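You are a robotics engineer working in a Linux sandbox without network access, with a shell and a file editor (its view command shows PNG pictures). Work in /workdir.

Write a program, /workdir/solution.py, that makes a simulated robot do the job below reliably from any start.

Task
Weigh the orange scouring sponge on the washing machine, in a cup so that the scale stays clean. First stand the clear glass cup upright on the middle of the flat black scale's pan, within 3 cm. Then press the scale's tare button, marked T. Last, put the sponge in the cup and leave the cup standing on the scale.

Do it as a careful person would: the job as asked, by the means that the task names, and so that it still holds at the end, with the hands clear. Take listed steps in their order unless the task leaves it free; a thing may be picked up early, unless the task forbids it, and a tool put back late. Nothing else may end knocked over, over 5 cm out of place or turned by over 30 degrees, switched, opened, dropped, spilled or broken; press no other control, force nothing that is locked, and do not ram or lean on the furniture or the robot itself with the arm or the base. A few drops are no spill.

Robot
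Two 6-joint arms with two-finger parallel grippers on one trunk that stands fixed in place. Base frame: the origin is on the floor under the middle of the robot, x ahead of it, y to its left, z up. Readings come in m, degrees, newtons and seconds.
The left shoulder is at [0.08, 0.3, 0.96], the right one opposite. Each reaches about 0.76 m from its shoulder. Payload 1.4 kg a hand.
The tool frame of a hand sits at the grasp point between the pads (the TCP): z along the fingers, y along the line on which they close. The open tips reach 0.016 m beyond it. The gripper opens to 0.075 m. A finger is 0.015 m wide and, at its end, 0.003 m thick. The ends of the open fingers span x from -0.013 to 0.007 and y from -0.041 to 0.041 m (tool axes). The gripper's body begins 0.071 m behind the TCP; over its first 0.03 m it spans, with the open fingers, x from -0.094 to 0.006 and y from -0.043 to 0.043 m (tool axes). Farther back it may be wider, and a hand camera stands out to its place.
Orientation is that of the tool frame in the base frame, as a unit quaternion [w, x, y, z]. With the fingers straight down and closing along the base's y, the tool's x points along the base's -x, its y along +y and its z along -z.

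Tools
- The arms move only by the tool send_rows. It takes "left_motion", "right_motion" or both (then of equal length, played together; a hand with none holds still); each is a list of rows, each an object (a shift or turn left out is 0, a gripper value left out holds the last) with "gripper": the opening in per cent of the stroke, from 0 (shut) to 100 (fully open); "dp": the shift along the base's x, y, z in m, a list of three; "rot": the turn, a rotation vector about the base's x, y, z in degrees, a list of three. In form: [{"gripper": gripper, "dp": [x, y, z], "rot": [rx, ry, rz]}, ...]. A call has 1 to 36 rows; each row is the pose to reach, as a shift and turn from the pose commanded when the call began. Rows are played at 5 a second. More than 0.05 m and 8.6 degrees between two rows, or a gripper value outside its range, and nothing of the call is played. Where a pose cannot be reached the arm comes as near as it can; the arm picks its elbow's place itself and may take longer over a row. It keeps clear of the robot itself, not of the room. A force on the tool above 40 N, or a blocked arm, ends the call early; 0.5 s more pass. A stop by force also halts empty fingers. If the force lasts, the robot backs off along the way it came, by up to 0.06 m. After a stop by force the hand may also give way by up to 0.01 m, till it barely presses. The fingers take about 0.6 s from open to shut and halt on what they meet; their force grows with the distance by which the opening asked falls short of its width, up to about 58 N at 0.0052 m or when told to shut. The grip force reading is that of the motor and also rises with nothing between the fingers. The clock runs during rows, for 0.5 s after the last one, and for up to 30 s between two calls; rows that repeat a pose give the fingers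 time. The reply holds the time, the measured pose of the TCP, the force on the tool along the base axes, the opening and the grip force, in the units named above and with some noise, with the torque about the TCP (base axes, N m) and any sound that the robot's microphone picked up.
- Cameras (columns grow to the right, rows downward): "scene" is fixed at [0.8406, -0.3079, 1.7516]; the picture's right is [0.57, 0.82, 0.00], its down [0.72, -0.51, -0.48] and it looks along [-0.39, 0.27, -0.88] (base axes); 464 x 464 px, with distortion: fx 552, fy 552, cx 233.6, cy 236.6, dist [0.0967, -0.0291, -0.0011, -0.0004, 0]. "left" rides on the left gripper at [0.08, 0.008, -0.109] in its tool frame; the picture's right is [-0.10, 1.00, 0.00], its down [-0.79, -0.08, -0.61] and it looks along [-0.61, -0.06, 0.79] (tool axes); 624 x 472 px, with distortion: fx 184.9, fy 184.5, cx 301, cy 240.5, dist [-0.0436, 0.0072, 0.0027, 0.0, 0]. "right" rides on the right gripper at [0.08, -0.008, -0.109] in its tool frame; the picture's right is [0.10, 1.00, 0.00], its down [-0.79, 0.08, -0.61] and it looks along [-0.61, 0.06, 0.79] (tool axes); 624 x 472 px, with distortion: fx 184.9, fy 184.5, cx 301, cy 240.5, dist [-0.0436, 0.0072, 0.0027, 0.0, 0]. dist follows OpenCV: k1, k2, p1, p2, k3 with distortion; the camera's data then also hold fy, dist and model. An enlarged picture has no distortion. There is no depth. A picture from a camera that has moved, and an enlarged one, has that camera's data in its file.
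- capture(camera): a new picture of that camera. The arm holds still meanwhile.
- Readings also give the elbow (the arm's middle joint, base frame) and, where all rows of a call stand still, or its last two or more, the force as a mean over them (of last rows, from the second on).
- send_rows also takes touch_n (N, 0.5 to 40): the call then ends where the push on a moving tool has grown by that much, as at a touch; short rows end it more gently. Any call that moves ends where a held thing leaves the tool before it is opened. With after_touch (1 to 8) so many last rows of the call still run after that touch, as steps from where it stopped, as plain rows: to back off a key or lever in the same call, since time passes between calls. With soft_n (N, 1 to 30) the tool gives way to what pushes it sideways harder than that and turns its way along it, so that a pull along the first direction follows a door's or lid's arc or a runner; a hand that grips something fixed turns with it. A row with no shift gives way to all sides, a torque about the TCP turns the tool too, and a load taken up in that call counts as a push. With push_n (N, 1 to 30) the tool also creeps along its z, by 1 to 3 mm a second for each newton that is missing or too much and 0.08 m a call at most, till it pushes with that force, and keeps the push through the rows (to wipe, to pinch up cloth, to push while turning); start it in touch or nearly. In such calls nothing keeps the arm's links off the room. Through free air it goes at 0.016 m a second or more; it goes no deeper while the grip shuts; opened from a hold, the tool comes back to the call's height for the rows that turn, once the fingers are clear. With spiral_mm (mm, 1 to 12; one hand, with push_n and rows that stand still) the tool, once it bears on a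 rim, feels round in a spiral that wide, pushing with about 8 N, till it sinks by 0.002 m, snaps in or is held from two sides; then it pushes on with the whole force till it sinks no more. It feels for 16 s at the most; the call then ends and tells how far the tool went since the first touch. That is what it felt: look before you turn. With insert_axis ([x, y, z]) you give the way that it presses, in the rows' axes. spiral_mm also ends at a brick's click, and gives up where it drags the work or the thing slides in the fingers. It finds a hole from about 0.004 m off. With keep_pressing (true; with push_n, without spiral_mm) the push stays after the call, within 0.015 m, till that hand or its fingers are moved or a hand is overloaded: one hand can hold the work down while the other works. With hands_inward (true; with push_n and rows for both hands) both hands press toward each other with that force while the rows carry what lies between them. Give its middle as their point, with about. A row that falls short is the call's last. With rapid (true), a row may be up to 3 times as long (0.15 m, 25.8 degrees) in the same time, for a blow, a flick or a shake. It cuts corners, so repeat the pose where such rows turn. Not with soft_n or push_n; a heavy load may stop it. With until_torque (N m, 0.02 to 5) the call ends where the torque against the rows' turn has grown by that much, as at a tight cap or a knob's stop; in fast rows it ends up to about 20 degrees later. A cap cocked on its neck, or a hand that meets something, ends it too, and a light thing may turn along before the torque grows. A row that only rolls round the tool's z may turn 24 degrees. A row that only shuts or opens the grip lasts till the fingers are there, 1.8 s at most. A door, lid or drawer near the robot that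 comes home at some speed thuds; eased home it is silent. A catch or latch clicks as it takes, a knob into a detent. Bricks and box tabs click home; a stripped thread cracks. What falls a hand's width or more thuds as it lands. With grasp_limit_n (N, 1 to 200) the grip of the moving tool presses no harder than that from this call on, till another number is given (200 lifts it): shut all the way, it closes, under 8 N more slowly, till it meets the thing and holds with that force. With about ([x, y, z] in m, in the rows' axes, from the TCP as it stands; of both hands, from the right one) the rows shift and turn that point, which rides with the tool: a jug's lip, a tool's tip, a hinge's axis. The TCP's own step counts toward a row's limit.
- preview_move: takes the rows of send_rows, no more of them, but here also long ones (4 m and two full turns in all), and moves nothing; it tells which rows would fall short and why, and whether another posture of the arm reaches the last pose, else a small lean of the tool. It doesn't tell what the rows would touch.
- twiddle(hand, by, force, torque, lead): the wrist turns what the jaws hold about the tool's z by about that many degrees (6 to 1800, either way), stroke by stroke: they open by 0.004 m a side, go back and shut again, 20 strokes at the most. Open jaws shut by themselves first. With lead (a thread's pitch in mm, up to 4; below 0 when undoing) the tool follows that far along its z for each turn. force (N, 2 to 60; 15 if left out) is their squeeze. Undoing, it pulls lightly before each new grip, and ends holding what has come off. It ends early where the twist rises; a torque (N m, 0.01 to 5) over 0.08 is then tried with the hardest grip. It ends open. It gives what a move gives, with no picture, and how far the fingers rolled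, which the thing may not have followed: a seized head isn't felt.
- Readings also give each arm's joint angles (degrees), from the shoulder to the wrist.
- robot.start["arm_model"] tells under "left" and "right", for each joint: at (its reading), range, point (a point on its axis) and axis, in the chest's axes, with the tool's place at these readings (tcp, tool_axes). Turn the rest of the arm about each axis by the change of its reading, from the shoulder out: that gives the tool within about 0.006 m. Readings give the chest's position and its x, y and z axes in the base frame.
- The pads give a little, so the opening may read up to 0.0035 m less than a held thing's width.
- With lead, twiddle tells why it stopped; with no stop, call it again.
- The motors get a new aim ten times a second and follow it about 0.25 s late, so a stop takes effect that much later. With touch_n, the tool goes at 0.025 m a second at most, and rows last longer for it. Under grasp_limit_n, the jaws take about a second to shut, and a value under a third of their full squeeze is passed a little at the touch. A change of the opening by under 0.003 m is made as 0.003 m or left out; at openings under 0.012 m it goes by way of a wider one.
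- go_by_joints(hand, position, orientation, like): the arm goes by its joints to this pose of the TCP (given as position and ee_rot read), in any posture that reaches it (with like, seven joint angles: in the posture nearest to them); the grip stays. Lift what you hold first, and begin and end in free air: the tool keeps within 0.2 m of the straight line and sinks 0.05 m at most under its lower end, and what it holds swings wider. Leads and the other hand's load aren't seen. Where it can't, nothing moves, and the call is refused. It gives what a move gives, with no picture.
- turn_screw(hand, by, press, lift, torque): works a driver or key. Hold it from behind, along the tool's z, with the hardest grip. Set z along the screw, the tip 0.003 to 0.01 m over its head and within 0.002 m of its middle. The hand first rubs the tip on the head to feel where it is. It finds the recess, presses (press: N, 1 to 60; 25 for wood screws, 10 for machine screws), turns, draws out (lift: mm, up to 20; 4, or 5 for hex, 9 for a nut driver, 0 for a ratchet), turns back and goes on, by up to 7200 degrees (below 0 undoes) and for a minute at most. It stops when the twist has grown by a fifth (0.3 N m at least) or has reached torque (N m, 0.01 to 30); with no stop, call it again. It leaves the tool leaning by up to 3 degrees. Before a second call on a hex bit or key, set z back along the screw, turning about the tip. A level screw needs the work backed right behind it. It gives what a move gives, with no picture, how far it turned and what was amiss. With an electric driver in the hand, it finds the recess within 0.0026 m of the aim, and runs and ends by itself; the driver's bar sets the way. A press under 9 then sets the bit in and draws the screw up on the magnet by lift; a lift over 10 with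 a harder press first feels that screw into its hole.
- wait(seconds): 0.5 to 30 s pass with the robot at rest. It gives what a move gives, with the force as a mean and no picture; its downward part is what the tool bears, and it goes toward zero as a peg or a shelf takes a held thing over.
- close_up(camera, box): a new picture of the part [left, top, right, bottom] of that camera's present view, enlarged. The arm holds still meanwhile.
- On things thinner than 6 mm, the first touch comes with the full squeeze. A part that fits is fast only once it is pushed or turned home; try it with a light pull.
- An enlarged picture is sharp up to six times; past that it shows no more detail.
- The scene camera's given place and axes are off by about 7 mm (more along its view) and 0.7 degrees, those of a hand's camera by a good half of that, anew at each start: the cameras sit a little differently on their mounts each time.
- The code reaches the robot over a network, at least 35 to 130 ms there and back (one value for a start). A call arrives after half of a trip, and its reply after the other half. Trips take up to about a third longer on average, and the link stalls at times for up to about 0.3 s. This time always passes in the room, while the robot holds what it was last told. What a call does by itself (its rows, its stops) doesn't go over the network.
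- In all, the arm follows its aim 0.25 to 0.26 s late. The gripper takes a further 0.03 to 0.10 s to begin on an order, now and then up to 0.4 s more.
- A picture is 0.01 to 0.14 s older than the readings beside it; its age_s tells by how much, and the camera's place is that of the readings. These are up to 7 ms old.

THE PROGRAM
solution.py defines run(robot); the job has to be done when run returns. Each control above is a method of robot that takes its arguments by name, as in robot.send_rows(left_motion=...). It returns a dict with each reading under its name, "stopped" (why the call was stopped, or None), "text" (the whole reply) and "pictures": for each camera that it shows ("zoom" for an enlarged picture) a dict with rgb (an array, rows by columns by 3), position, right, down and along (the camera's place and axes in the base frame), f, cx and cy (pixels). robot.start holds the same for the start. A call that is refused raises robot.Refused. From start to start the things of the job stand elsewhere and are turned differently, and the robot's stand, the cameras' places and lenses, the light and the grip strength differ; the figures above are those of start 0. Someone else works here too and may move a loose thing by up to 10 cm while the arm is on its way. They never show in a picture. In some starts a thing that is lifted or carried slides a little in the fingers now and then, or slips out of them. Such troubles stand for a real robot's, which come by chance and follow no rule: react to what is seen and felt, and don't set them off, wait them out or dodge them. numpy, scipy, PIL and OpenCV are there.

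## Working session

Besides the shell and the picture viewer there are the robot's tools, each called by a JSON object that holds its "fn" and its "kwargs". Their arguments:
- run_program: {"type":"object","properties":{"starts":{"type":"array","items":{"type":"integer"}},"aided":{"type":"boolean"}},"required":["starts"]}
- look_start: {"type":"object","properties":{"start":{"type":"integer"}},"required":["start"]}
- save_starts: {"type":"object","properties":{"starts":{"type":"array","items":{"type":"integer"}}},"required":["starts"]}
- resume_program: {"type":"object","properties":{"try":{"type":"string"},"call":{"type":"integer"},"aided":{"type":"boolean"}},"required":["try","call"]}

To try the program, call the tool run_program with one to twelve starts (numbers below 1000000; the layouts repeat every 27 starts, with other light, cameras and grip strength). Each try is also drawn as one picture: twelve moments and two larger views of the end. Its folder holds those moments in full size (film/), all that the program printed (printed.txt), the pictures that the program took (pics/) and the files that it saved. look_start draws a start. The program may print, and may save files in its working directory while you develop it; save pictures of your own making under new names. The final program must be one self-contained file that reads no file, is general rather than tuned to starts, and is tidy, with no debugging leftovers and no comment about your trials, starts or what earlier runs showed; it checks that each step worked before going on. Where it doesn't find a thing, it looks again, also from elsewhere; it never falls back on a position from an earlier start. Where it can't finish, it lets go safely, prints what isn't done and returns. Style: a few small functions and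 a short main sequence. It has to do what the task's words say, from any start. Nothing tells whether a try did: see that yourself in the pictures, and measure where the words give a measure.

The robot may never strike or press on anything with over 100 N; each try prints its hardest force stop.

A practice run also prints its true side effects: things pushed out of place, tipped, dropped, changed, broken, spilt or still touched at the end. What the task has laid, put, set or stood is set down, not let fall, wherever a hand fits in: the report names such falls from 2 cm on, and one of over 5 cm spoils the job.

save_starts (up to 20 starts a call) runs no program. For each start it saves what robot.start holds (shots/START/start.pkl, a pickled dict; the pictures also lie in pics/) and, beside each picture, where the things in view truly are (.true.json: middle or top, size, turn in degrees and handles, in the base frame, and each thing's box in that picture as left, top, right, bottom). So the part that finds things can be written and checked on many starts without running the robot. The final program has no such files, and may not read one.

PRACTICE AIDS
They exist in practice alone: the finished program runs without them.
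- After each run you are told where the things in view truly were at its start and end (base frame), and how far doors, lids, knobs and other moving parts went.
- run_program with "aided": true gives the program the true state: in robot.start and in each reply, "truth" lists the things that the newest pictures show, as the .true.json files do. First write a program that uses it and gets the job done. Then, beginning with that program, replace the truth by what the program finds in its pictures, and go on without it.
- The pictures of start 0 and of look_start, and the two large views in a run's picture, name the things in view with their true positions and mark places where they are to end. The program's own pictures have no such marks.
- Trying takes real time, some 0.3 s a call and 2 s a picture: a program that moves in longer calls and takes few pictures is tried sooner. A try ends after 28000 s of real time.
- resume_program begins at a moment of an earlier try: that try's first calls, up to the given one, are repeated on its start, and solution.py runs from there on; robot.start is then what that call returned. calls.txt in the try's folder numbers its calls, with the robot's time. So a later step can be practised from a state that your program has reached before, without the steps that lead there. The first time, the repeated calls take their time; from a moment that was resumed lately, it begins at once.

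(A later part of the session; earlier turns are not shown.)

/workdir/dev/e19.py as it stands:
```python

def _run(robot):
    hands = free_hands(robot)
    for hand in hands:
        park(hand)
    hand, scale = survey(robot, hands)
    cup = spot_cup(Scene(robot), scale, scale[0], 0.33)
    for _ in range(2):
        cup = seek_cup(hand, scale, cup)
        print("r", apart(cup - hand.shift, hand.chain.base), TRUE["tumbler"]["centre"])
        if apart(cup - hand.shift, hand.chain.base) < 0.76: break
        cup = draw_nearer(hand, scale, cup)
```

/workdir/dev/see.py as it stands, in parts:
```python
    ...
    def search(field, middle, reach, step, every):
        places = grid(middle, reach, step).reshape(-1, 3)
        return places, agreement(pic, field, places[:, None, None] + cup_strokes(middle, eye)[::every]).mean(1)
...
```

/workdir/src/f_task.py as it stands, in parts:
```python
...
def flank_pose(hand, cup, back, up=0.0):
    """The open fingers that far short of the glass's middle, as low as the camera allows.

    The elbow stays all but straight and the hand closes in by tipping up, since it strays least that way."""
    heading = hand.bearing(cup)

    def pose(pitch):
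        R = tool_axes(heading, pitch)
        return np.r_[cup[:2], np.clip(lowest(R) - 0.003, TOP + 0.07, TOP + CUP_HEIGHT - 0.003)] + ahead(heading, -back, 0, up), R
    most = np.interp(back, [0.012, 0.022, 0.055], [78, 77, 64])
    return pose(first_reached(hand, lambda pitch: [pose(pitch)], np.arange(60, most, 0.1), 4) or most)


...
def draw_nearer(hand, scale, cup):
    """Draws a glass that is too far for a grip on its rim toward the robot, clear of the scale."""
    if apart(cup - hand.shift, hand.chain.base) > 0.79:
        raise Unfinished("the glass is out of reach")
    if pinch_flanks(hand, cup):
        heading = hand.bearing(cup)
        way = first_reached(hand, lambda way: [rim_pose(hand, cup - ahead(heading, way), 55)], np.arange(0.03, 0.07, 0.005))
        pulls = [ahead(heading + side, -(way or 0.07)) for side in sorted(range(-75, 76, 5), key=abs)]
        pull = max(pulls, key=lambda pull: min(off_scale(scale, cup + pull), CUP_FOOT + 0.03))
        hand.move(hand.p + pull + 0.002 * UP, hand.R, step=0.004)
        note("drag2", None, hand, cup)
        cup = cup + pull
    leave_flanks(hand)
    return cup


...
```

{"fn": "run_program", "kwargs": {"starts": [10,64,118], "aided": true}}

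```text
start 10: the program crashed; ended at 14 s after 12 calls; force stops 0; side effects: none; picture: runs/042_start10/film.png
truly, at the start (base frame, m): tumbler middle [0.584, 0.273, 0.896], turned 127.0 degrees; kitchen scale pan top [0.528, 0.12, 0.868], turned -90.0 degrees; kitchen scale tare button middle [0.424, 0.065, 0.869], slid to -0.0 (shut 0.0, open 0.002); scouring sponge middle [0.534, -0.027, 0.884]; tumbler top [0.584, 0.273, 0.862], turned 127.0 degrees; detergent drawer middle [0.407, 0.303, 0.767], slid to -0.0 (shut 0.0, open 0.13); washing machine start button middle [0.353, -0.145, 0.776], slid to -0.0 (shut 0.0, open 0.004); washing machine programme dial middle [0.349, 0.105, 0.768], turned to 0.0 degrees (shut 0.0, open 300.0); hand soap bottle middle [0.58, -0.128, 0.922], turned -90.0 degrees; kitchen scale middle [0.51, 0.12, 0.859], turned -90.0 degrees; hand soap pump middle [0.58, -0.146, 1.025], slid to -0.0 (shut 0.0, open 0.013); soap basket middle [0.535, -0.028, 0.88], turned -78.0 degrees; washing powder box middle [0.667, -0.122, 0.956], turned -90.0 degrees
truly, at the end (base frame, m): tumbler middle [0.584, 0.273, 0.896], turned 127.0 degrees; kitchen scale pan top [0.528, 0.12, 0.868], turned -90.0 degrees; kitchen scale tare button middle [0.424, 0.065, 0.869], slid to -0.0 (shut 0.0, open 0.002); scouring sponge middle [0.534, -0.027, 0.884]; tumbler top [0.584, 0.273, 0.862], turned 127.0 degrees; detergent drawer middle [0.407, 0.303, 0.767], slid to -0.0 (shut 0.0, open 0.13); kitchen scale middle [0.51, 0.12, 0.859], turned -90.0 degrees; washing machine programme dial middle [0.349, 0.105, 0.768], turned to 0.0 degrees (shut 0.0, open 300.0); soap basket middle [0.535, -0.028, 0.88], turned -78.0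 degrees; hand soap pump middle [0.58, -0.146, 1.025], slid to -0.0 (shut 0.0, open 0.013); hand soap bottle middle [0.58, -0.128, 0.922], turned -90.0 degrees; washing powder box middle [0.667, -0.122, 0.956], turned -90.0 degrees; rag box middle [0.815, -0.035, 0.951], turned -90.0 degrees; large basin middle [0.801, -0.036, 1.213], turned -90.0 degrees
truly, parts that move: kitchen scale tare button slides from 0 (shut) to 2 (open) mm: -0 at the start, -0 to -0 on the way, -0 at the end; detergent drawer slides from 0 (shut) to 130 (open) mm: -0 at the start, -0 to -0 on the way, -0 at the end; washing machine start button slides from 0 (shut) to 4 (open) mm: -0 at the start, -0 to -0 on the way, -0 at the end; washing machine programme dial turns from 0 (shut) to 300 (open) degrees: 0 at the start, 0 to 0 on the way, 0 at the end; hand soap pump slides from 0 (shut) to 13 (open) mm: -0 at the start, -0 to -0 on the way, -0 at the end
r 0.7906287240126673 [0.584, 0.273, 0.896]
Traceback (most recent call last):
  File "solution.py", line 995, in run
    try: _run(robot)
         ~~~~^^^^^^^
  File "solution.py", line 1008, in _run
    cup = draw_nearer(hand, scale, cup)
  File "solution.py", line 704, in draw_nearer
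    raise Unfinished("the glass is out of reach")
<run_path>.Unfinished: the glass is out of reach

start 64: the program crashed; ended at 68 s after 49 calls; force stops 0; side effects: none; picture: runs/042_start64/film.png
truly, at the start (base frame, m): tumbler middle [0.584, 0.273, 0.896], turned 127.0 degrees; kitchen scale pan top [0.528, 0.12, 0.868], turned -90.0 degrees; kitchen scale tare button middle [0.424, 0.065, 0.869], slid to -0.0 (shut 0.0, open 0.002); scouring sponge middle [0.534, -0.027, 0.884]; tumbler top [0.584, 0.273, 0.862], turned 127.0 degrees; detergent drawer middle [0.407, 0.303, 0.767], slid to -0.0 (shut 0.0, open 0.13); washing machine start button middle [0.353, -0.145, 0.776], slid to -0.0 (shut 0.0, open 0.004); washing machine programme dial middle [0.349, 0.105, 0.768], turned to 0.0 degrees (shut 0.0, open 300.0); hand soap bottle middle [0.58, -0.128, 0.922], turned -90.0 degrees; kitchen scale middle [0.51, 0.12, 0.859], turned -90.0 degrees; hand soap pump middle [0.58, -0.146, 1.025], slid to -0.0 (shut 0.0, open 0.013); soap basket middle [0.535, -0.028, 0.88], turned -78.0 degrees; washing powder box middle [0.667, -0.122, 0.956], turned -90.0 degrees
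truly, at the end (base frame, m): tumbler middle [0.591, 0.282, 0.896], turned 124.0 degrees; kitchen scale pan top [0.528, 0.12, 0.868], turned -90.0 degrees; kitchen scale tare button middle [0.424, 0.065, 0.869], slid to -0.0 (shut 0.0, open 0.002); scouring sponge middle [0.534, -0.027, 0.884]; tumbler top [0.591, 0.282, 0.862], turned 124.0 degrees; detergent drawer middle [0.407, 0.303, 0.767], slid to -0.0 (shut 0.0, open 0.13); kitchen scale middle [0.51, 0.12, 0.859], turned -90.0 degrees; washing machine programme dial middle [0.349, 0.105, 0.768], turned to 0.0 degrees (shut 0.0, open 300.0); soap basket middle [0.535, -0.028, 0.88], turned -78.0 degrees; hand soap pump middle [0.58, -0.146, 1.025], slid to -0.0 (shut 0.0, open 0.013); hand soap bottle middle [0.58, -0.128, 0.922], turned -90.0 degrees; washing powder box middle [0.667, -0.122, 0.956], turned -90.0 degrees; rag box middle [0.815, -0.035, 0.951], turned -90.0 degrees; large basin middle [0.801, -0.036, 1.213], turned -90.0 degrees
truly, parts that move: kitchen scale tare button slides from 0 (shut) to 2 (open) mm: -0 at the start, -0 to -0 on the way, -0 at the end; detergent drawer slides from 0 (shut) to 130 (open) mm: -0 at the start, -0 to -0 on the way, -0 at the end; washing machine start button slides from 0 (shut) to 4 (open) mm: -0 at the start, -0 to -0 on the way, -0 at the end; washing machine programme dial turns from 0 (shut) to 300 (open) degrees: 0 at the start, 0 to 0 on the way, 0 at the end; hand soap pump slides from 0 (shut) to 13 (open) mm: -0 at the start, -0 to -0 on the way, -0 at the end
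r 0.7877419828766592 [0.584, 0.273, 0.896]
r 0.7965232692003826 [0.591, 0.282, 0.896]
Traceback (most recent call last):
  File "solution.py", line 995, in run
    try: _run(robot)
         ~~~~^^^^^^^
  File "solution.py", line 1008, in _run
    cup = draw_nearer(hand, scale, cup)
  File "solution.py", line 704, in draw_nearer
    raise Unfinished("the glass is out of reach")
<run_path>.Unfinished: the glass is out of reach

start 118: the program crashed; ended at 34 s after 28 calls; force stops 0; side effects: none; picture: runs/042_start118/film.png
truly, at the start (base frame, m): tumbler middle [0.584, 0.273, 0.896], turned 127.0 degrees; kitchen scale pan top [0.528, 0.12, 0.868], turned -90.0 degrees; kitchen scale tare button middle [0.424, 0.065, 0.869], slid to -0.0 (shut 0.0, open 0.002); scouring sponge middle [0.534, -0.027, 0.884]; tumbler top [0.584, 0.273, 0.862], turned 127.0 degrees; detergent drawer middle [0.407, 0.303, 0.767], slid to -0.0 (shut 0.0, open 0.13); washing machine start button middle [0.353, -0.145, 0.776], slid to -0.0 (shut 0.0, open 0.004); washing machine programme dial middle [0.349, 0.105, 0.768], turned to 0.0 degrees (shut 0.0, open 300.0); hand soap bottle middle [0.58, -0.128, 0.922], turned -90.0 degrees; kitchen scale middle [0.51, 0.12, 0.859], turned -90.0 degrees; hand soap pump middle [0.58, -0.146, 1.025], slid to -0.0 (shut 0.0, open 0.013); soap basket middle [0.535, -0.028, 0.88], turned -78.0 degrees; washing powder box middle [0.667, -0.122, 0.956], turned -90.0 degrees
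truly, at the end (base frame, m): tumbler middle [0.669, 0.228, 0.896], turned 125.0 degrees; kitchen scale pan top [0.528, 0.12, 0.868], turned -90.0 degrees; kitchen scale tare button middle [0.424, 0.065, 0.869], slid to -0.0 (shut 0.0, open 0.002); scouring sponge middle [0.534, -0.027, 0.884]; tumbler top [0.669, 0.228, 0.862], turned 125.0 degrees; detergent drawer middle [0.407, 0.303, 0.767], slid to -0.0 (shut 0.0, open 0.13); kitchen scale middle [0.51, 0.12, 0.859], turned -90.0 degrees; washing machine programme dial middle [0.349, 0.105, 0.768], turned to 0.0 degrees (shut 0.0, open 300.0); soap basket middle [0.535, -0.028, 0.88], turned -78.0 degrees; hand soap pump middle [0.58, -0.146, 1.025], slid to -0.0 (shut 0.0, open 0.013); hand soap bottle middle [0.58, -0.128, 0.922], turned -90.0 degrees; washing powder box middle [0.667, -0.122, 0.956], turned -90.0 degrees; rag box middle [0.815, -0.035, 0.951], turned -90.0 degrees; large basin middle [0.801, -0.036, 1.213], turned -90.0 degrees
truly, parts that move: kitchen scale tare button slides from 0 (shut) to 2 (open) mm: -0 at the start, -0 to -0 on the way, -0 at the end; detergent drawer slides from 0 (shut) to 130 (open) mm: -0 at the start, -0 to -0 on the way, -0 at the end; washing machine start button slides from 0 (shut) to 4 (open) mm: -0 at the start, -0 to -0 on the way, -0 at the end; washing machine programme dial turns from 0 (shut) to 300 (open) degrees: 0 at the start, 0 to 0 on the way, 0 at the end; hand soap pump slides from 0 (shut) to 13 (open) mm: -0 at the start, -0 to -0 on the way, -0 at the end
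r 0.7839199559021436 [0.584, 0.273, 0.896]
r 0.8246675466651439 [0.669, 0.228, 0.896]
Traceback (most recent call last):
  File "solution.py", line 995, in run
    try: _run(robot)
         ~~~~^^^^^^^
  File "solution.py", line 1008, in _run
    cup = draw_nearer(hand, scale, cup)
  File "solution.py", line 704, in draw_nearer
    raise Unfinished("the glass is out of reach")
<run_path>.Unfinished: the glass is out of reach
```

```bash
cd /workdir && cat > dev/drag.py <<'E'
import re,sys,glob
for d in sorted(glob.glob(f'/workdir/runs/{sys.argv[1]}_start*')):
    print(d.split('_')[-1]); last=None
    for l in open(d+'/notes.txt'):
        m=re.search(r'cup H ([\d.]+) \S+ at (\S+) err (\S+)',l)
        if m:
            a=[int(v) for v in m.group(2).split(',')]; e=[int(v) for v in m.group(3).split(',')]; t=(a[0]-e[0],a[1]-e[1])
            if last is None or abs(t[0]-last[0])+abs(t[1]-last[1])>1: print(' true',t,end='')
            last=t; print(' .',end='')
        w=l.split()
        if w[0]=='drag': print(f' [p{w[2][:4]} z{w[4][:3]} w{w[3]} g{w[12]}]',end='')
        if w[0]=='drag2': print(' PULL',end='')
        if w[0]=='!': print(' !',end='')
    print()
E
python3 dev/drag.py 042
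```

```text
start10
 true (584, 273) .
start118
 true (584, 273) . true (669, 228) . [p60.7 z981 w72.0 g0.0] . .
start64
 true (584, 273) . . . . . . . . . [p76.8 z934 w71.6 g3.6] [p78.3 z936 w70.6 g0.1] [p78.3 z937 w71.6 g0.2] [p73.3 z922 w71.6 g0.0] true (591, 282) .
```

```bash
cd /workdir && sed -i 's/np.interp(back, \[0.012, 0.022, 0.055\], \[78, 77, 64\])/np.interp(back, [0.022, 0.031, 0.055], [78.5, 74, 64])/; s/hand.chain.base) > 0.79:/hand.chain.base) > 0.798:/' src/f_task.py && sed -i 's/for _ in range(2):/for _ in range(2):/; s/        if apart(cup - hand.shift, hand.chain.base) < 0.76: break/        if not 0.76 < apart(cup - hand.shift, hand.chain.base) < 0.798: break/' dev/e19.py && bash mk.sh dbg dev/e19.py
```

```text
1008 solution.py
```

{"fn": "run_program", "kwargs": {"starts": [10,64,145], "aided": true}}

```text
start 10: the program ran to its end; ended at 146 s after 98 calls; force stops 0; side effects: none; picture: runs/043_start10/film.png
truly, at the start (base frame, m): tumbler middle [0.584, 0.273, 0.896], turned 127.0 degrees; kitchen scale pan top [0.528, 0.12, 0.868], turned -90.0 degrees; kitchen scale tare button middle [0.424, 0.065, 0.869], slid to -0.0 (shut 0.0, open 0.002); scouring sponge middle [0.534, -0.027, 0.884]; tumbler top [0.584, 0.273, 0.862], turned 127.0 degrees; detergent drawer middle [0.407, 0.303, 0.767], slid to -0.0 (shut 0.0, open 0.13); washing machine start button middle [0.353, -0.145, 0.776], slid to -0.0 (shut 0.0, open 0.004); washing machine programme dial middle [0.349, 0.105, 0.768], turned to 0.0 degrees (shut 0.0, open 300.0); hand soap bottle middle [0.58, -0.128, 0.922], turned -90.0 degrees; kitchen scale middle [0.51, 0.12, 0.859], turned -90.0 degrees; hand soap pump middle [0.58, -0.146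, 1.025], slid to -0.0 (shut 0.0, open 0.013); soap basket middle [0.535, -0.028, 0.88], turned -78.0 degrees; washing powder box middle [0.667, -0.122, 0.956], turned -90.0 degrees
truly, at the end (base frame, m): tumbler middle [0.59, 0.28, 0.896], turned 125.0 degrees; kitchen scale pan top [0.528, 0.12, 0.868], turned -90.0 degrees; kitchen scale tare button middle [0.424, 0.065, 0.869], slid to -0.0 (shut 0.0, open 0.002); scouring sponge middle [0.534, -0.027, 0.884]; tumbler top [0.59, 0.28, 0.862], turned 125.0 degrees; detergent drawer middle [0.407, 0.303, 0.767], slid to -0.0 (shut 0.0, open 0.13); kitchen scale middle [0.51, 0.12, 0.859], turned -90.0 degrees; washing machine programme dial middle [0.349, 0.105, 0.768], turned to 0.0 degrees (shut 0.0, open 300.0); soap basket middle [0.535, -0.028, 0.88], turned -78.0 degrees; hand soap bottle middle [0.58, -0.128, 0.922], turned -90.0 degrees; washing powder box middle [0.667, -0.122, 0.956], turned -90.0 degrees; hand soap pump middle [0.58, -0.146, 1.025], slid to -0.0 (shut 0.0, open 0.013); rag box middle [0.815, -0.035, 0.951], turned -90.0 degrees; large basin middle [0.801, -0.036, 1.213], turned -90.0 degrees
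truly, parts that move: kitchen scale tare button slides from 0 (shut) to 2 (open) mm: -0 at the start, -0 to -0 on the way, -0 at the end; detergent drawer slides from 0 (shut) to 130 (open) mm: -0 at the start, -0 to -0 on the way, -0 at the end; washing machine start button slides from 0 (shut) to 4 (open) mm: -0 at the start, -0 to -0 on the way, -0 at the end; washing machine programme dial turns from 0 (shut) to 300 (open) degrees: 0 at the start, 0 to 0 on the way, 0 at the end; hand soap pump slides from 0 (shut) to 13 (open) mm: -0 at the start, -0 to -0 on the way, -0 at the end
r 0.7919262977071974 [0.584, 0.273, 0.896]
r 0.7899800879212486 [0.586, 0.276, 0.896]

start 64: the program ran to its end; ended at 130 s after 89 calls; force stops 0; side effects: none; picture: runs/043_start64/film.png
truly, at the start (base frame, m): tumbler middle [0.584, 0.273, 0.896], turned 127.0 degrees; kitchen scale pan top [0.528, 0.12, 0.868], turned -90.0 degrees; kitchen scale tare button middle [0.424, 0.065, 0.869], slid to -0.0 (shut 0.0, open 0.002); scouring sponge middle [0.534, -0.027, 0.884]; tumbler top [0.584, 0.273, 0.862], turned 127.0 degrees; detergent drawer middle [0.407, 0.303, 0.767], slid to -0.0 (shut 0.0, open 0.13); washing machine start button middle [0.353, -0.145, 0.776], slid to -0.0 (shut 0.0, open 0.004); washing machine programme dial middle [0.349, 0.105, 0.768], turned to 0.0 degrees (shut 0.0, open 300.0); hand soap bottle middle [0.58, -0.128, 0.922], turned -90.0 degrees; kitchen scale middle [0.51, 0.12, 0.859], turned -90.0 degrees; hand soap pump middle [0.58, -0.146, 1.025], slid to -0.0 (shut 0.0, open 0.013); soap basket middle [0.535, -0.028, 0.88], turned -78.0 degrees; washing powder box middle [0.667, -0.122, 0.956], turned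 -90.0 degrees
truly, at the end (base frame, m): tumbler middle [0.592, 0.285, 0.896], turned 120.0 degrees; kitchen scale pan top [0.528, 0.12, 0.868], turned -90.0 degrees; kitchen scale tare button middle [0.424, 0.065, 0.869], slid to -0.0 (shut 0.0, open 0.002); scouring sponge middle [0.534, -0.027, 0.884]; tumbler top [0.592, 0.285, 0.862], turned 120.0 degrees; detergent drawer middle [0.407, 0.303, 0.767], slid to -0.0 (shut 0.0, open 0.13); kitchen scale middle [0.51, 0.12, 0.859], turned -90.0 degrees; washing machine programme dial middle [0.349, 0.105, 0.768], turned to 0.0 degrees (shut 0.0, open 300.0); soap basket middle [0.535, -0.028, 0.88], turned -78.0 degrees; hand soap bottle middle [0.58, -0.128, 0.922], turned -90.0 degrees; washing powder box middle [0.667, -0.122, 0.956], turned -90.0 degrees; hand soap pump middle [0.58, -0.146, 1.025], slid to -0.0 (shut 0.0, open 0.013); rag box middle [0.815, -0.035, 0.951], turned -90.0 degrees; large basin middle [0.801, -0.036, 1.213], turned -90.0 degrees
truly, parts that move: kitchen scale tare button slides from 0 (shut) to 2 (open) mm: -0 at the start, -0 to -0 on the way, -0 at the end; detergent drawer slides from 0 (shut) to 130 (open) mm: -0 at the start, -0 to -0 on the way, -0 at the end; washing machine start button slides from 0 (shut) to 4 (open) mm: -0 at the start, -0 to -0 on the way, -0 at the end; washing machine programme dial turns from 0 (shut) to 300 (open) degrees: 0 at the start, 0 to 0 on the way, 0 at the end; hand soap pump slides from 0 (shut) to 13 (open) mm: -0 at the start, -0 to -0 on the way, -0 at the end
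r 0.7858095556687881 [0.584, 0.273, 0.896]
r 0.7936964206489031 [0.588, 0.279, 0.896]

start 145: the program ran to its end; ended at 80 s after 59 calls; force stops 0; side effects: none; picture: runs/043_start145/film.png
truly, at the start (base frame, m): tumbler middle [0.584, 0.273, 0.896], turned 127.0 degrees; kitchen scale pan top [0.528, 0.12, 0.868], turned -90.0 degrees; kitchen scale tare button middle [0.424, 0.065, 0.869], slid to -0.0 (shut 0.0, open 0.002); scouring sponge middle [0.534, -0.027, 0.884]; tumbler top [0.584, 0.273, 0.862], turned 127.0 degrees; detergent drawer middle [0.407, 0.303, 0.767], slid to -0.0 (shut 0.0, open 0.13); washing machine start button middle [0.353, -0.145, 0.776], slid to -0.0 (shut 0.0, open 0.004); washing machine programme dial middle [0.349, 0.105, 0.768], turned to 0.0 degrees (shut 0.0, open 300.0); hand soap bottle middle [0.58, -0.128, 0.922], turned -90.0 degrees; kitchen scale middle [0.51, 0.12, 0.859], turned -90.0 degrees; hand soap pump middle [0.58, -0.146, 1.025], slid to -0.0 (shut 0.0, open 0.013); soap basket middle [0.535, -0.028, 0.88], turned -78.0 degrees; washing powder box middle [0.667, -0.122, 0.956], turned -90.0 degrees
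truly, at the end (base frame, m): tumbler middle [0.593, 0.284, 0.896], turned 124.0 degrees; kitchen scale pan top [0.528, 0.12, 0.868], turned -90.0 degrees; kitchen scale tare button middle [0.424, 0.065, 0.869], slid to -0.0 (shut 0.0, open 0.002); scouring sponge middle [0.534, -0.027, 0.884]; tumbler top [0.593, 0.284, 0.862], turned 124.0 degrees; detergent drawer middle [0.407, 0.303, 0.767], slid to -0.0 (shut 0.0, open 0.13); kitchen scale middle [0.51, 0.12, 0.859], turned -90.0 degrees; washing machine programme dial middle [0.349, 0.105, 0.768], turned to 0.0 degrees (shut 0.0, open 300.0); soap basket middle [0.535, -0.028, 0.88], turned -78.0 degrees; hand soap bottle middle [0.58, -0.128, 0.922], turned -90.0 degrees; washing powder box middle [0.667, -0.122, 0.956], turned -90.0 degrees; hand soap pump middle [0.58, -0.146, 1.025], slid to -0.0 (shut 0.0, open 0.013); rag box middle [0.815, -0.035, 0.951], turned -90.0 degrees; large basin middle [0.801, -0.036, 1.213], turned -90.0 degrees
truly, parts that move: kitchen scale tare button slides from 0 (shut) to 2 (open) mm: -0 at the start, -0 to -0 on the way, -0 at the end; detergent drawer slides from 0 (shut) to 130 (open) mm: -0 at the start, -0 to -0 on the way, -0 at the end; washing machine start button slides from 0 (shut) to 4 (open) mm: -0 at the start, -0 to -0 on the way, -0 at the end; washing machine programme dial turns from 0 (shut) to 300 (open) degrees: 0 at the start, 0 to 0 on the way, 0 at the end; hand soap pump slides from 0 (shut) to 13 (open) mm: -0 at the start, -0 to -0 on the way, -0 at the end
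r 0.7849087753130001 [0.584, 0.273, 0.896]
r 0.7819499576614779 [0.584, 0.273, 0.896]
```

```bash
cd /workdir && python3 dev/drag.py 043
```

```text
start10
 true (584, 273) . . . . . . . . . [p80.4 z946 w72.2 g0.0] [p80.1 z947 w69.0 g0.0] [p79.9 z948 w72.2 g0.1] [p75.8 z937 w72.2 g0.2] true (586, 276) . . . . . . . . . [p79.2 z939 w72.2 g0.1] [p79.2 z943 w71.0 g0.0] [p79.1 z943 w71.0 g0.1] [p74.1 z928 w71.0 g0.0]
start145
 true (584, 273) . . [p59.5 z974 w72.0 g0.1] . . . . . . . . . [p78.5 z945 w70.9 g0.0] [p78.7 z944 w72.0 g0.1] [p79.8 z949 w69.1 g0.0] [p74.4 z934 w69.1 g0.1]
start64
 true (584, 273) . . . . . . . . . [p78.8 z939 w71.0 g0.0] [p79.9 z949 w72.0 g0.0] [p81.4 z948 w71.0 g0.0] [p75.7 z939 w72.0 g0.1] true (588, 279) . . . . . . . . . [p79.4 z940 w72.0 g0.0] [p79.0 z941 w72.0 g0.1] [p79.3 z940 w69.0 g0.0] [p74.5 z925 w72.0 g0.0]
```

```bash
cd /workdir && sed -i 's/np.interp(back, \[0.022, 0.031, 0.055\], \[78.5, 74, 64\])/np.interp(back, [0.012, 0.022, 0.055], [77, 76.3, 63])/; s/hand.chain.base) > 0.798:/hand.chain.base) > 0.795:/' src/f_task.py && bash mk.sh dbg && sed -n '/^def flank_pose/,/^def carry_cup/p' src/f_task.py
```

```text
996 solution.py
def flank_pose(hand, cup, back, up=0.0):
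    """The open fingers that far short of the glass's middle, as low as the camera allows.

    The elbow stays all but straight and the hand closes in by tipping up, since it strays least that way."""
    heading = hand.bearing(cup)

    def pose(pitch):
        R = tool_axes(heading, pitch)
        return np.r_[cup[:2], np.clip(lowest(R) - 0.003, TOP + 0.07, TOP + CUP_HEIGHT - 0.003)] + ahead(heading, -back, 0, up), R
    most = np.interp(back, [0.012, 0.022, 0.055], [77, 76.3, 63])
    return pose(first_reached(hand, lambda pitch: [pose(pitch)], np.arange(60, most, 0.1), 4) or most)


def feel_flanks(hand):
    """Shuts the open fingers a little. True if they meet the glass at once."""
    hand.jaws(0.071, 5, grasp_limit_n=3)
    note("drag", None, hand, hand.p, np.degrees(np.arccos(-hand.R[2, 2])), 1000 * hand.width, 1000 * hand.p[2], 1000 * apart(hand.p, hand.chain.base), 1000 * hand.shift[2])
    return hand.grip > 2 and hand.width > 0.0723


def pinch_flanks(hand, cup):
    """Closes in till both fingertips meet the glass, which is a little wider than they open. True if they hold it."""
    hand.jaws(OPEN)
    for back, up, least, slack in ((0.07, 0.065, 0.47, 0.024), (0.055, 0.02, 0.4, 0.015), (0.042, 0, 0.37, 0.012), (0.033, 0, 0.37, 0.009)):
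        hand.settle(*flank_pose(hand, cup, back, up), step=0.012, within=0.003)
        if not steer_by_cup(hand, cup, least, slack):
            return False
    hand.settle(*flank_pose(hand, cup, 0.031), step=0.004)
    for back in (0.022, 0.017, 0.012):
        hand.move(*flank_pose(hand, cup, back), step=0.002)
        if feel_flanks(hand):
            return True
        hand.jaws(OPEN)
    return False


def leave_flanks(hand):
    """Backs out downward, since the tapered glass would hang in fingers that rose."""
    heading = hand.bearing(hand.p)
    for _ in range(3):
        hand.jaws(OPEN)
        hand.move(hand.p + ahead(heading, -0.016, 0, -0.011), turn(ahead(heading, 0, 1), 4.5) @ hand.R, step=0.005)
        if not feel_flanks(hand):
            break
    hand.jaws(OPEN)
    hand.move(hand.p + ahead(heading, -0.015), hand.R)
    hand.move(hand.p + ahead(heading, -0.015, 0, 0.05), hand.R)


def draw_nearer(hand, scale, cup):
    """Draws a glass that is too far for a grip on its rim toward the robot, clear of the scale."""
    if apart(cup - hand.shift, hand.chain.base) > 0.795:
        raise Unfinished("the glass is out of reach")
    if pinch_flanks(hand, cup):
        heading = hand.bearing(cup)
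        way = first_reached(hand, lambda way: [rim_pose(hand, cup - ahead(heading, way), 55)], np.arange(0.03, 0.07, 0.005))
        pulls = [ahead(heading + side, -(way or 0.07)) for side in sorted(range(-75, 76, 5), key=abs)]
        pull = max(pulls, key=lambda pull: min(off_scale(scale, cup + pull), CUP_FOOT + 0.03))
        hand.move(hand.p + pull + 0.002 * UP, hand.R, step=0.004)
        note("drag2", None, hand, cup)
        cup = cup + pull
    leave_flanks(hand)
    return cup


def carry_cup(hand, scale, cup, pan, pitch):
```

{"fn": "run_program", "kwargs": {"starts": [53,45,54,44,28,41], "aided": true}}

```text
start 53: the program ran to its end; ended at 194 s after 128 calls; force stops 0; side effects: none; picture: runs/044_start53/film.png
truly, at the start (base frame, m): tumbler middle [0.78, -0.04, 0.896], turned 105.0 degrees; kitchen scale pan top [0.6, -0.147, 0.868], turned -135.0 degrees; kitchen scale tare button middle [0.487, -0.112, 0.869], slid to -0.0 (shut 0.0, open 0.002); scouring sponge middle [0.5, -0.255, 0.884]; tumbler top [0.78, -0.04, 0.862], turned 105.0 degrees; hand soap bottle middle [0.461, -0.359, 0.922], turned -135.0 degrees; soap basket middle [0.5, -0.257, 0.88], turned -123.0 degrees; hand soap pump middle [0.448, -0.372, 1.025], slid to -0.0 (shut 0.0, open 0.013); washing powder box middle [0.527, -0.416, 0.956], turned -135.0 degrees; kitchen scale middle [0.587, -0.134, 0.859], turned -135.0 degrees; washing machine programme dial middle [0.463, -0.031, 0.768], turned to 0.0 degrees (shut 0.0, open 300.0); rag box middle [0.693, -0.46, 0.951], turned -135.0 degrees; detergent drawer middle [0.644, 0.068, 0.767], slid to -0.0 (shut 0.0, open 0.13)
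truly, at the end (base frame, m): tumbler middle [0.606, -0.146, 0.914], turned 91.0 degrees; kitchen scale pan top [0.598, -0.149, 0.868], turned -135.0 degrees; kitchen scale tare button middle [0.486, -0.113, 0.869], slid to -0.0 (shut 0.0, open 0.002); scouring sponge middle [0.606, -0.146, 0.92]; tumbler top [0.606, -0.146, 0.88], turned 91.0 degrees; hand soap pump middle [0.448, -0.372, 1.025], slid to -0.0 (shut 0.0, open 0.013); hand soap bottle middle [0.461, -0.359, 0.922], turned -135.0 degrees; washing machine start button middle [0.288, -0.211, 0.776], slid to -0.0 (shut 0.0, open 0.004); soap basket middle [0.5, -0.257, 0.88], turned -123.0 degrees; washing powder box middle [0.527, -0.416, 0.956], turned -135.0 degrees; kitchen scale middle [0.585, -0.136, 0.859], turned -135.0 degrees; washing machine programme dial middle [0.463, -0.031, 0.768], turned to 0.0 degrees (shut 0.0, open 300.0)
truly, parts that move: kitchen scale tare button slides from 0 (shut) to 2 (open) mm: -0 at the start, -0 to 2 on the way, -0 at the end; hand soap pump slides from 0 (shut) to 13 (open) mm: -0 at the start, -0 to -0 on the way, -0 at the end; washing machine programme dial turns from 0 (shut) to 300 (open) degrees: 0 at the start, 0 to 0 on the way, 0 at the end; detergent drawer slides from 0 (shut) to 130 (open) mm: -0 at the start, -0 to -0 on the way, -0 at the end; washing machine door turns from 0 (shut) to 92 (open) degrees: -0 at the start, -0 to -0 on the way, -0 at the end; washing machine start button slides from 0 (shut) to 4 (open) mm: -0 at the start, -0 to -0 on the way, -0 at the end
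Done: the sponge is in the glass on the tared scale.

start 45: the program ran to its end; ended at 286 s after 191 calls; force stops 0; side effects: none; picture: runs/044_start45/film.png
truly, at the start (base frame, m): tumbler middle [0.793, -0.047, 0.896], turned -177.0 degrees; kitchen scale pan top [0.6, -0.147, 0.868], turned -135.0 degrees; kitchen scale tare button middle [0.487, -0.112, 0.869], slid to -0.0 (shut 0.0, open 0.002); scouring sponge middle [0.5, -0.255, 0.884]; tumbler top [0.793, -0.047, 0.862], turned -177.0 degrees; washing machine start button middle [0.288, -0.211, 0.776], slid to -0.0 (shut 0.0, open 0.004); hand soap bottle middle [0.461, -0.359, 0.922], turned -135.0 degrees; soap basket middle [0.5, -0.257, 0.88], turned -123.0 degrees; hand soap pump middle [0.448, -0.372, 1.025], slid to -0.0 (shut 0.0, open 0.013); washing powder box middle [0.527, -0.416, 0.956], turned -135.0 degrees; kitchen scale middle [0.587, -0.134, 0.859], turned -135.0 degrees; washing machine programme dial middle [0.463, -0.031, 0.768], turned to 0.0 degrees (shut 0.0, open 300.0); rag box middle [0.693, -0.46, 0.951], turned -135.0 degrees; detergent drawer middle [0.644, 0.068, 0.767], slid to -0.0 (shut 0.0, open 0.13)
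truly, at the end (base frame, m): tumbler middle [0.599, -0.152, 0.914], turned 163.0 degrees; kitchen scale pan top [0.599, -0.147, 0.868], turned -135.0 degrees; kitchen scale tare button middle [0.487, -0.113, 0.869], slid to -0.0 (shut 0.0, open 0.002); scouring sponge middle [0.599, -0.152, 0.92]; tumbler top [0.599, -0.152, 0.88], turned 163.0 degrees; hand soap pump middle [0.448, -0.372, 1.025], slid to -0.0 (shut 0.0, open 0.013); hand soap bottle middle [0.461, -0.359, 0.922], turned -135.0 degrees; washing machine start button middle [0.288, -0.211, 0.776], slid to -0.0 (shut 0.0, open 0.004); soap basket middle [0.5, -0.257, 0.88], turned -123.0 degrees; washing powder box middle [0.527, -0.416, 0.956], turned -135.0 degrees; kitchen scale middle [0.586, -0.135, 0.859], turned -135.0 degrees; washing machine programme dial middle [0.463, -0.031, 0.768], turned to 0.0 degrees (shut 0.0, open 300.0)
truly, parts that move: kitchen scale tare button slides from 0 (shut) to 2 (open) mm: -0 at the start, -0 to 2 on the way, -0 at the end; washing machine start button slides from 0 (shut) to 4 (open) mm: -0 at the start, -0 to -0 on the way, -0 at the end; hand soap pump slides from 0 (shut) to 13 (open) mm: -0 at the start, -0 to -0 on the way, -0 at the end; washing machine programme dial turns from 0 (shut) to 300 (open) degrees: 0 at the start, 0 to 0 on the way, 0 at the end; detergent drawer slides from 0 (shut) to 130 (open) mm: -0 at the start, -0 to -0 on the way, -0 at the end; washing machine door turns from 0 (shut) to 92 (open) degrees: -0 at the start, -0 to -0 on the way, -0 at the end
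Done: the sponge is in the glass on the tared scale.

start 54: the program ran to its end; ended at 355 s after 257 calls; force stops 0; side effects: none; picture: runs/044_start54/film.png
truly, at the start (base frame, m): tumbler middle [0.768, -0.049, 0.896], turned -52.0 degrees; kitchen scale pan top [0.6, -0.147, 0.868], turned -135.0 degrees; kitchen scale tare button middle [0.487, -0.112, 0.869], slid to -0.0 (shut 0.0, open 0.002); scouring sponge middle [0.5, -0.255, 0.884]; tumbler top [0.768, -0.049, 0.862], turned -52.0 degrees; hand soap bottle middle [0.461, -0.359, 0.922], turned -135.0 degrees; soap basket middle [0.5, -0.257, 0.88], turned -123.0 degrees; hand soap pump middle [0.448, -0.372, 1.025], slid to -0.0 (shut 0.0, open 0.013); washing powder box middle [0.527, -0.416, 0.956], turned -135.0 degrees; kitchen scale middle [0.587, -0.134, 0.859], turned -135.0 degrees; washing machine programme dial middle [0.463, -0.031, 0.768], turned to 0.0 degrees (shut 0.0, open 300.0); rag box middle [0.693, -0.46, 0.951], turned -135.0 degrees; detergent drawer middle [0.644, 0.068, 0.767], slid to -0.0 (shut 0.0, open 0.13)
truly, at the end (base frame, m): tumbler middle [0.603, -0.144, 0.914], turned -75.0 degrees; kitchen scale pan top [0.599, -0.147, 0.868], turned -135.0 degrees; kitchen scale tare button middle [0.487, -0.113, 0.869], slid to -0.0 (shut 0.0, open 0.002); scouring sponge middle [0.604, -0.145, 0.924]; tumbler top [0.603, -0.144, 0.88], turned -75.0 degrees; hand soap pump middle [0.448, -0.372, 1.025], slid to -0.0 (shut 0.0, open 0.013); hand soap bottle middle [0.461, -0.359, 0.922], turned -135.0 degrees; soap basket middle [0.5, -0.257, 0.88], turned -123.0 degrees; washing machine start button middle [0.288, -0.211, 0.776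], slid to -0.0 (shut 0.0, open 0.004); washing powder box middle [0.527, -0.416, 0.956], turned -135.0 degrees; kitchen scale middle [0.587, -0.134, 0.859], turned -135.0 degrees; washing machine programme dial middle [0.463, -0.031, 0.768], turned to 0.0 degrees (shut 0.0, open 300.0); rag box middle [0.693, -0.46, 0.951], turned -135.0 degrees
truly, parts that move: kitchen scale tare button slides from 0 (shut) to 2 (open) mm: -0 at the start, -0 to 1.7 on the way, -0 at the end; hand soap pump slides from 0 (shut) to 13 (open) mm: -0 at the start, -0 to -0 on the way, -0 at the end; washing machine programme dial turns from 0 (shut) to 300 (open) degrees: 0 at the start, 0 to 0 on the way, 0 at the end; detergent drawer slides from 0 (shut) to 130 (open) mm: -0 at the start, -0 to -0 on the way, -0 at the end; washing machine start button slides from 0 (shut) to 4 (open) mm: -0 at the start, -0 to -0 on the way, -0 at the end; washing machine door turns from 0 (shut) to 92 (open) degrees: -0 at the start, -0 to -0 on the way, -0 at the end
Done: the sponge is in the glass on the tared scale.

start 44: the program ran to its end; ended at 270 s after 189 calls; force stops 0; side effects: none; picture: runs/044_start44/film.png
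truly, at the start (base frame, m): tumbler middle [0.759, 0.02, 0.896], turned -12.0 degrees; kitchen scale pan top [0.6, -0.147, 0.868], turned -135.0 degrees; kitchen scale tare button middle [0.487, -0.112, 0.869], slid to -0.0 (shut 0.0, open 0.002); scouring sponge middle [0.5, -0.255, 0.884]; tumbler top [0.759, 0.02, 0.862], turned -12.0 degrees; hand soap bottle middle [0.461, -0.359, 0.922], turned -135.0 degrees; soap basket middle [0.5, -0.257, 0.88], turned -123.0 degrees; hand soap pump middle [0.448, -0.372, 1.025], slid to -0.0 (shut 0.0, open 0.013); washing powder box middle [0.527, -0.416, 0.956], turned -135.0 degrees; kitchen scale middle [0.587, -0.134, 0.859], turned -135.0 degrees; washing machine programme dial middle [0.463, -0.031, 0.768], turned to 0.0 degrees (shut 0.0, open 300.0); rag box middle [0.693, -0.46, 0.951], turned -135.0 degrees; detergent drawer middle [0.644, 0.068, 0.767], slid to -0.0 (shut 0.0, open 0.13)
truly, at the end (base frame, m): tumbler middle [0.612, -0.143, 0.914], turned -32.0 degrees; kitchen scale pan top [0.599, -0.147, 0.868], turned -135.0 degrees; kitchen scale tare button middle [0.487, -0.113, 0.869], slid to -0.0 (shut 0.0, open 0.002); scouring sponge middle [0.612, -0.142, 0.922]; tumbler top [0.612, -0.143, 0.88], turned -32.0 degrees; hand soap pump middle [0.448, -0.372, 1.025], slid to -0.0 (shut 0.0, open 0.013); hand soap bottle middle [0.461, -0.359, 0.922], turned -135.0 degrees; washing powder box middle [0.527, -0.416, 0.956], turned -135.0 degrees; soap basket middle [0.502, -0.258, 0.88], turned -123.0 degrees; washing machine start button middle [0.288, -0.211, 0.776], slid to -0.0 (shut 0.0, open 0.004); kitchen scale middle [0.587, -0.135, 0.859], turned -135.0 degrees; washing machine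 programme dial middle [0.463, -0.031, 0.768], turned to 0.0 degrees (shut 0.0, open 300.0); rag box middle [0.693, -0.46, 0.951], turned -135.0 degrees; large basin middle [0.682, -0.451, 1.213], turned -135.0 degrees
truly, parts that move: kitchen scale tare button slides from 0 (shut) to 2 (open) mm: -0 at the start, -0 to 2 on the way, -0 at the end; hand soap pump slides from 0 (shut) to 13 (open) mm: -0 at the start, -0 to -0 on the way, -0 at the end; washing machine programme dial turns from 0 (shut) to 300 (open) degrees: 0 at the start, 0 to 0 on the way, 0 at the end; detergent drawer slides from 0 (shut) to 130 (open) mm: -0 at the start, -0 to -0 on the way, -0 at the end; washing machine start button slides from 0 (shut) to 4 (open) mm: -0 at the start, -0 to -0 on the way, -0 at the end; washing machine door turns from 0 (shut) to 92 (open) degrees: -0 at the start, -0 to -0 on the way, -0 at the end
Done: the sponge is in the glass on the tared scale.

start 28: the program ran to its end; ended at 208 s after 139 calls; force stops 0; side effects: none; picture: runs/044_start28/film.png
truly, at the start (base frame, m): tumbler middle [0.722, 0.351, 0.896], turned 111.0 degrees; kitchen scale pan top [0.678, 0.17, 0.868], turned -90.0 degrees; kitchen scale tare button middle [0.574, 0.115, 0.869], slid to -0.0 (shut 0.0, open 0.002); scouring sponge middle [0.684, 0.023, 0.884]; tumbler top [0.722, 0.351, 0.862], turned 111.0 degrees; detergent drawer middle [0.557, 0.353, 0.767], slid to -0.0 (shut 0.0, open 0.13); washing machine programme dial middle [0.499, 0.155, 0.768], turned to 0.0 degrees (shut 0.0, open 300.0); washing machine start button middle [0.503, -0.095, 0.776], slid to -0.0 (shut 0.0, open 0.004); kitchen scale middle [0.66, 0.17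, 0.859], turned -90.0 degrees; soap basket middle [0.685, 0.022, 0.88], turned -78.0 degrees; hand soap bottle middle [0.73, -0.078, 0.922], turned -90.0 degrees; hand soap pump middle [0.73, -0.096, 1.025], slid to -0.0 (shut 0.0, open 0.013)
truly, at the end (base frame, m): tumbler middle [0.683, 0.168, 0.914], turned 90.0 degrees; kitchen scale pan top [0.678, 0.17, 0.868], turned -90.0 degrees; kitchen scale tare button middle [0.574, 0.115, 0.869], slid to -0.0 (shut 0.0, open 0.002); scouring sponge middle [0.683, 0.167, 0.925]; tumbler top [0.683, 0.168, 0.88], turned 90.0 degrees; washing machine programme dial middle [0.499, 0.155, 0.768], turned to 0.0 degrees (shut 0.0, open 300.0); detergent drawer middle [0.557, 0.353, 0.767], slid to -0.0 (shut 0.0, open 0.13)
truly, parts that move: kitchen scale tare button slides from 0 (shut) to 2 (open) mm: -0 at the start, -0 to 0.9 on the way, -0 at the end; detergent drawer slides from 0 (shut) to 130 (open) mm: -0 at the start, -0 to -0 on the way, -0 at the end; washing machine programme dial turns from 0 (shut) to 300 (open) degrees: 0 at the start, 0 to 0 on the way, 0 at the end; washing machine start button slides from 0 (shut) to 4 (open) mm: -0 at the start, -0 to -0 on the way, -0 at the end; hand soap pump slides from 0 (shut) to 13 (open) mm: -0 at the start, -0 to -0 on the way, -0 at the end; washing machine door turns from 0 (shut) to 92 (open) degrees: -0 at the start, -0 to -0 on the way, -0 at the end
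Done: the sponge is in the glass on the tared scale.

start 41: the program ran to its end; ended at 163 s after 109 calls; force stops 0; side effects: none; picture: runs/044_start41/film.png
truly, at the start (base frame, m): tumbler middle [0.623, 0.391, 0.896], turned -64.0 degrees; kitchen scale pan top [0.678, 0.17, 0.868], turned -90.0 degrees; kitchen scale tare button middle [0.574, 0.115, 0.869], slid to -0.0 (shut 0.0, open 0.002); scouring sponge middle [0.684, 0.023, 0.884]; detergent drawer middle [0.557, 0.353, 0.767], slid to -0.0 (shut 0.0, open 0.13); washing machine programme dial middle [0.499, 0.155, 0.768], turned to 0.0 degrees (shut 0.0, open 300.0); washing machine start button middle [0.503, -0.095, 0.776], slid to -0.0 (shut 0.0, open 0.004); kitchen scale middle [0.66, 0.17, 0.859], turned -90.0 degrees; soap basket middle [0.685, 0.022, 0.88], turned -78.0 degrees; hand soap bottle middle [0.73, -0.078, 0.922], turned -90.0 degrees; hand soap pump middle [0.73, -0.096, 1.025], slid to -0.0 (shut 0.0, open 0.013)
truly, at the end (base frame, m): tumbler middle [0.675, 0.167, 0.914], turned -87.0 degrees; kitchen scale pan top [0.678, 0.17, 0.868], turned -90.0 degrees; kitchen scale tare button middle [0.574, 0.115, 0.869], slid to -0.0 (shut 0.0, open 0.002); scouring sponge middle [0.675, 0.168, 0.926]; tumbler top [0.675, 0.167, 0.88], turned -87.0 degrees; washing machine programme dial middle [0.499, 0.155, 0.768], turned to 0.0 degrees (shut 0.0, open 300.0); detergent drawer middle [0.557, 0.353, 0.767], slid to -0.0 (shut 0.0, open 0.13); washing machine start button middle [0.503, -0.095, 0.776], slid to -0.0 (shut 0.0, open 0.004); kitchen scale middle [0.66, 0.17, 0.859], turned -90.0 degrees
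truly, parts that move: kitchen scale tare button slides from 0 (shut) to 2 (open) mm: -0 at the start, -0 to 1.8 on the way, -0 at the end; detergent drawer slides from 0 (shut) to 130 (open) mm: -0 at the start, -0 to -0 on the way, -0 at the end; washing machine programme dial turns from 0 (shut) to 300 (open) degrees: 0 at the start, 0 to 0 on the way, 0 at the end; washing machine start button slides from 0 (shut) to 4 (open) mm: -0 at the start, -0 to -0 on the way, -0 at the end; hand soap pump slides from 0 (shut) to 13 (open) mm: -0 at the start, -0 to -0 on the way, -0 at the end; washing machine door turns from 0 (shut) to 92 (open) degrees: -0 at the start, -0 to -0 on the way, -0 at the end
Done: the sponge is in the glass on the tared scale.
```

```bash
cd /workdir && python3 dev/sum.py 044 | cut -c1-520; python3 dev/drag.py 044 | cut -c1-700
```

```text
start28 M.7 cups rim55w7 carry [click] press fill0.0/0.0 sgrip i(-6,1,24) fill0.2/0.17 t(0,-1,14) [left17] t(6,-2,44) t(-6,4,48) t(-5,4,24) fill0.18/0.17 t(3,-1,13) [left18] t(11,-2,41) t(0,0,46) t(1,0,22) fill0.15/0.15 t(8,-3,15) [left18] t(14,1,40) t(4,3,46) t(4,2,18) fill0.33/0.0
start41 cups c.34 c.33 c.24 c.21 c.24 c.21 cups rim45w6 carry [click] press fill0.0/0.0 sS0.59/1.0 sgrip i(3,0,18) fill0.22/0.18 t(0,0,13) [left19] t(16,-4,31) t(6,-2,23) t(5,-2,1)T1 fill0.39/0.0
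start44 cups c.1 cups c.4 c.42 c.45 c.47 c.45 drag [left72] drag2 drag c.26 c.14 cups c.36 c.38 drag c.4 c.41 drag [left71] drag2 drag rim57w7 carry c.36 [click] press fill0.0/0.0 sS0.47/0.97 sgrip i(0,1,14) fill0.2/0.13 t(3,-1,12) [left19] t(17,-4,36) t(1,1,26) t(-1,1,-4) fill0.3/0.0
start45 cups c.06 cups c.45 c.47 c.47 drag drag [left72] drag2 drag c.14 cups drag drag2 drag rim65w8 carry L.57 c.34 [click] press fill0.0/0.0 sS0.26/0.65 sgrip i(4,-2,10) fill0.19/0.13 t(3,0,12) t(19,-5,34) t(4,-2,29) t(4,-1,5) fill0.33/0.0
start53 cups c.46 drag drag2 drag rim65w8 carry c.37 [click] press fill0.0/0.0 sgrip i(1,3,10) fill0.21/0.13 t(3,1,12) t(21,2,34) t(7,5,25) t(3,4,-4) fill0.36/0.0
start54 cups c.08 cups c.47 c.37 c.36 drag c.46 c.39 c.4 drag c.46 c.4 c.41 c.44 c.45 c.45 c.42 drag [left72] drag2 drag c.08 cups c.39 c.42 c.44 c.44 c.39 c.39 drag drag2 drag c.46 c.34 drag c.45 c.39 c.41 c.42 c.43 c.42 c.42 drag drag2 drag rim60w8 carry c.33 [click] press fill0.0/0.0 sS0.51/0.98 [left17] sgrip i(6,3,13) fill0.18/0.14 t(4,0,13) [left18] t(18,-4,33) t(5,-1,23) t(2,0,-9) fill0.35/0.0
start28
 true (722, 351) . . . true (674, 166) . true (683, 168) . ! . . . . . . ! . . . ! . . . ! .
start41
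 true (623, 391) . . . true (673, 164) . true (675, 168) . ! . . . . . . ! .
start44
 true (759, 20) . . . . . . . . . . [p73.8 z933 w74.6 g5.6] ! PULL [p68.4 z919 w70.9 g0.1] true (703, -6) . true (680, 61) . . . . . . . [p54.8 z923 w70.6 g0.1] . . . . . . . . . [p60.0 z919 w73.6 g3.2] ! PULL [p54.6 z901 w70.6 g0.0] true (648, 42) . . . true (600, -150) . true (612, -143) . ! . . . . . . ! .
start45
 true (793, -47) . . . . . . . . . . [p76.5 z940 w72.1 g0.1] [p76.5 z932 w72.8 g6.5] ! PULL [p72.0 z920 w70.6 g0.0] true (786, -54) . . . . . . . . . . [p75.6 z937 w74.5 g4.9] PULL [p69.8 z916 w69.0 g0.0] true (715, -58) . . . true (612, -161) . true (598, -152) . ! . . . . . . .
start53
 true (780, -40) . . . . . . . . . [p73.5 z930 w74.1 g6.1] PULL [p68.7 z915 w69.3 g0.2] true (719, -30) . . . true (620, -131) . true (603, -148) . ! . . . . . . true (606, -146) .
start54
 true (768, -49) . . . . . . [p57.5 z939 w72.0 g0.1] . . . . . [p56.7 z933 w72.0 g0.1] . . . . . . . . . [p69.0 z923 w72.9 g5.6] ! PULL [p64.9 z914 w71.1 g0.2] true (773, -44) . . . . . . . . . . [p71.7 z927 w74.7 g5.2] PULL [p67.3 z915 w72.0 g0.0] true (710, -33) . . . . [p55.8 z935 w72.0 g0.0] . . . . . . . . . [p60.3 z918 w74.7 g6.6] PULL [p55.4 z906 w72.0 g0.0] true (684, -15) . . . true (604, -137) . true (600, -143) . ! . ! . . . . . ! true (603, -144) .
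```

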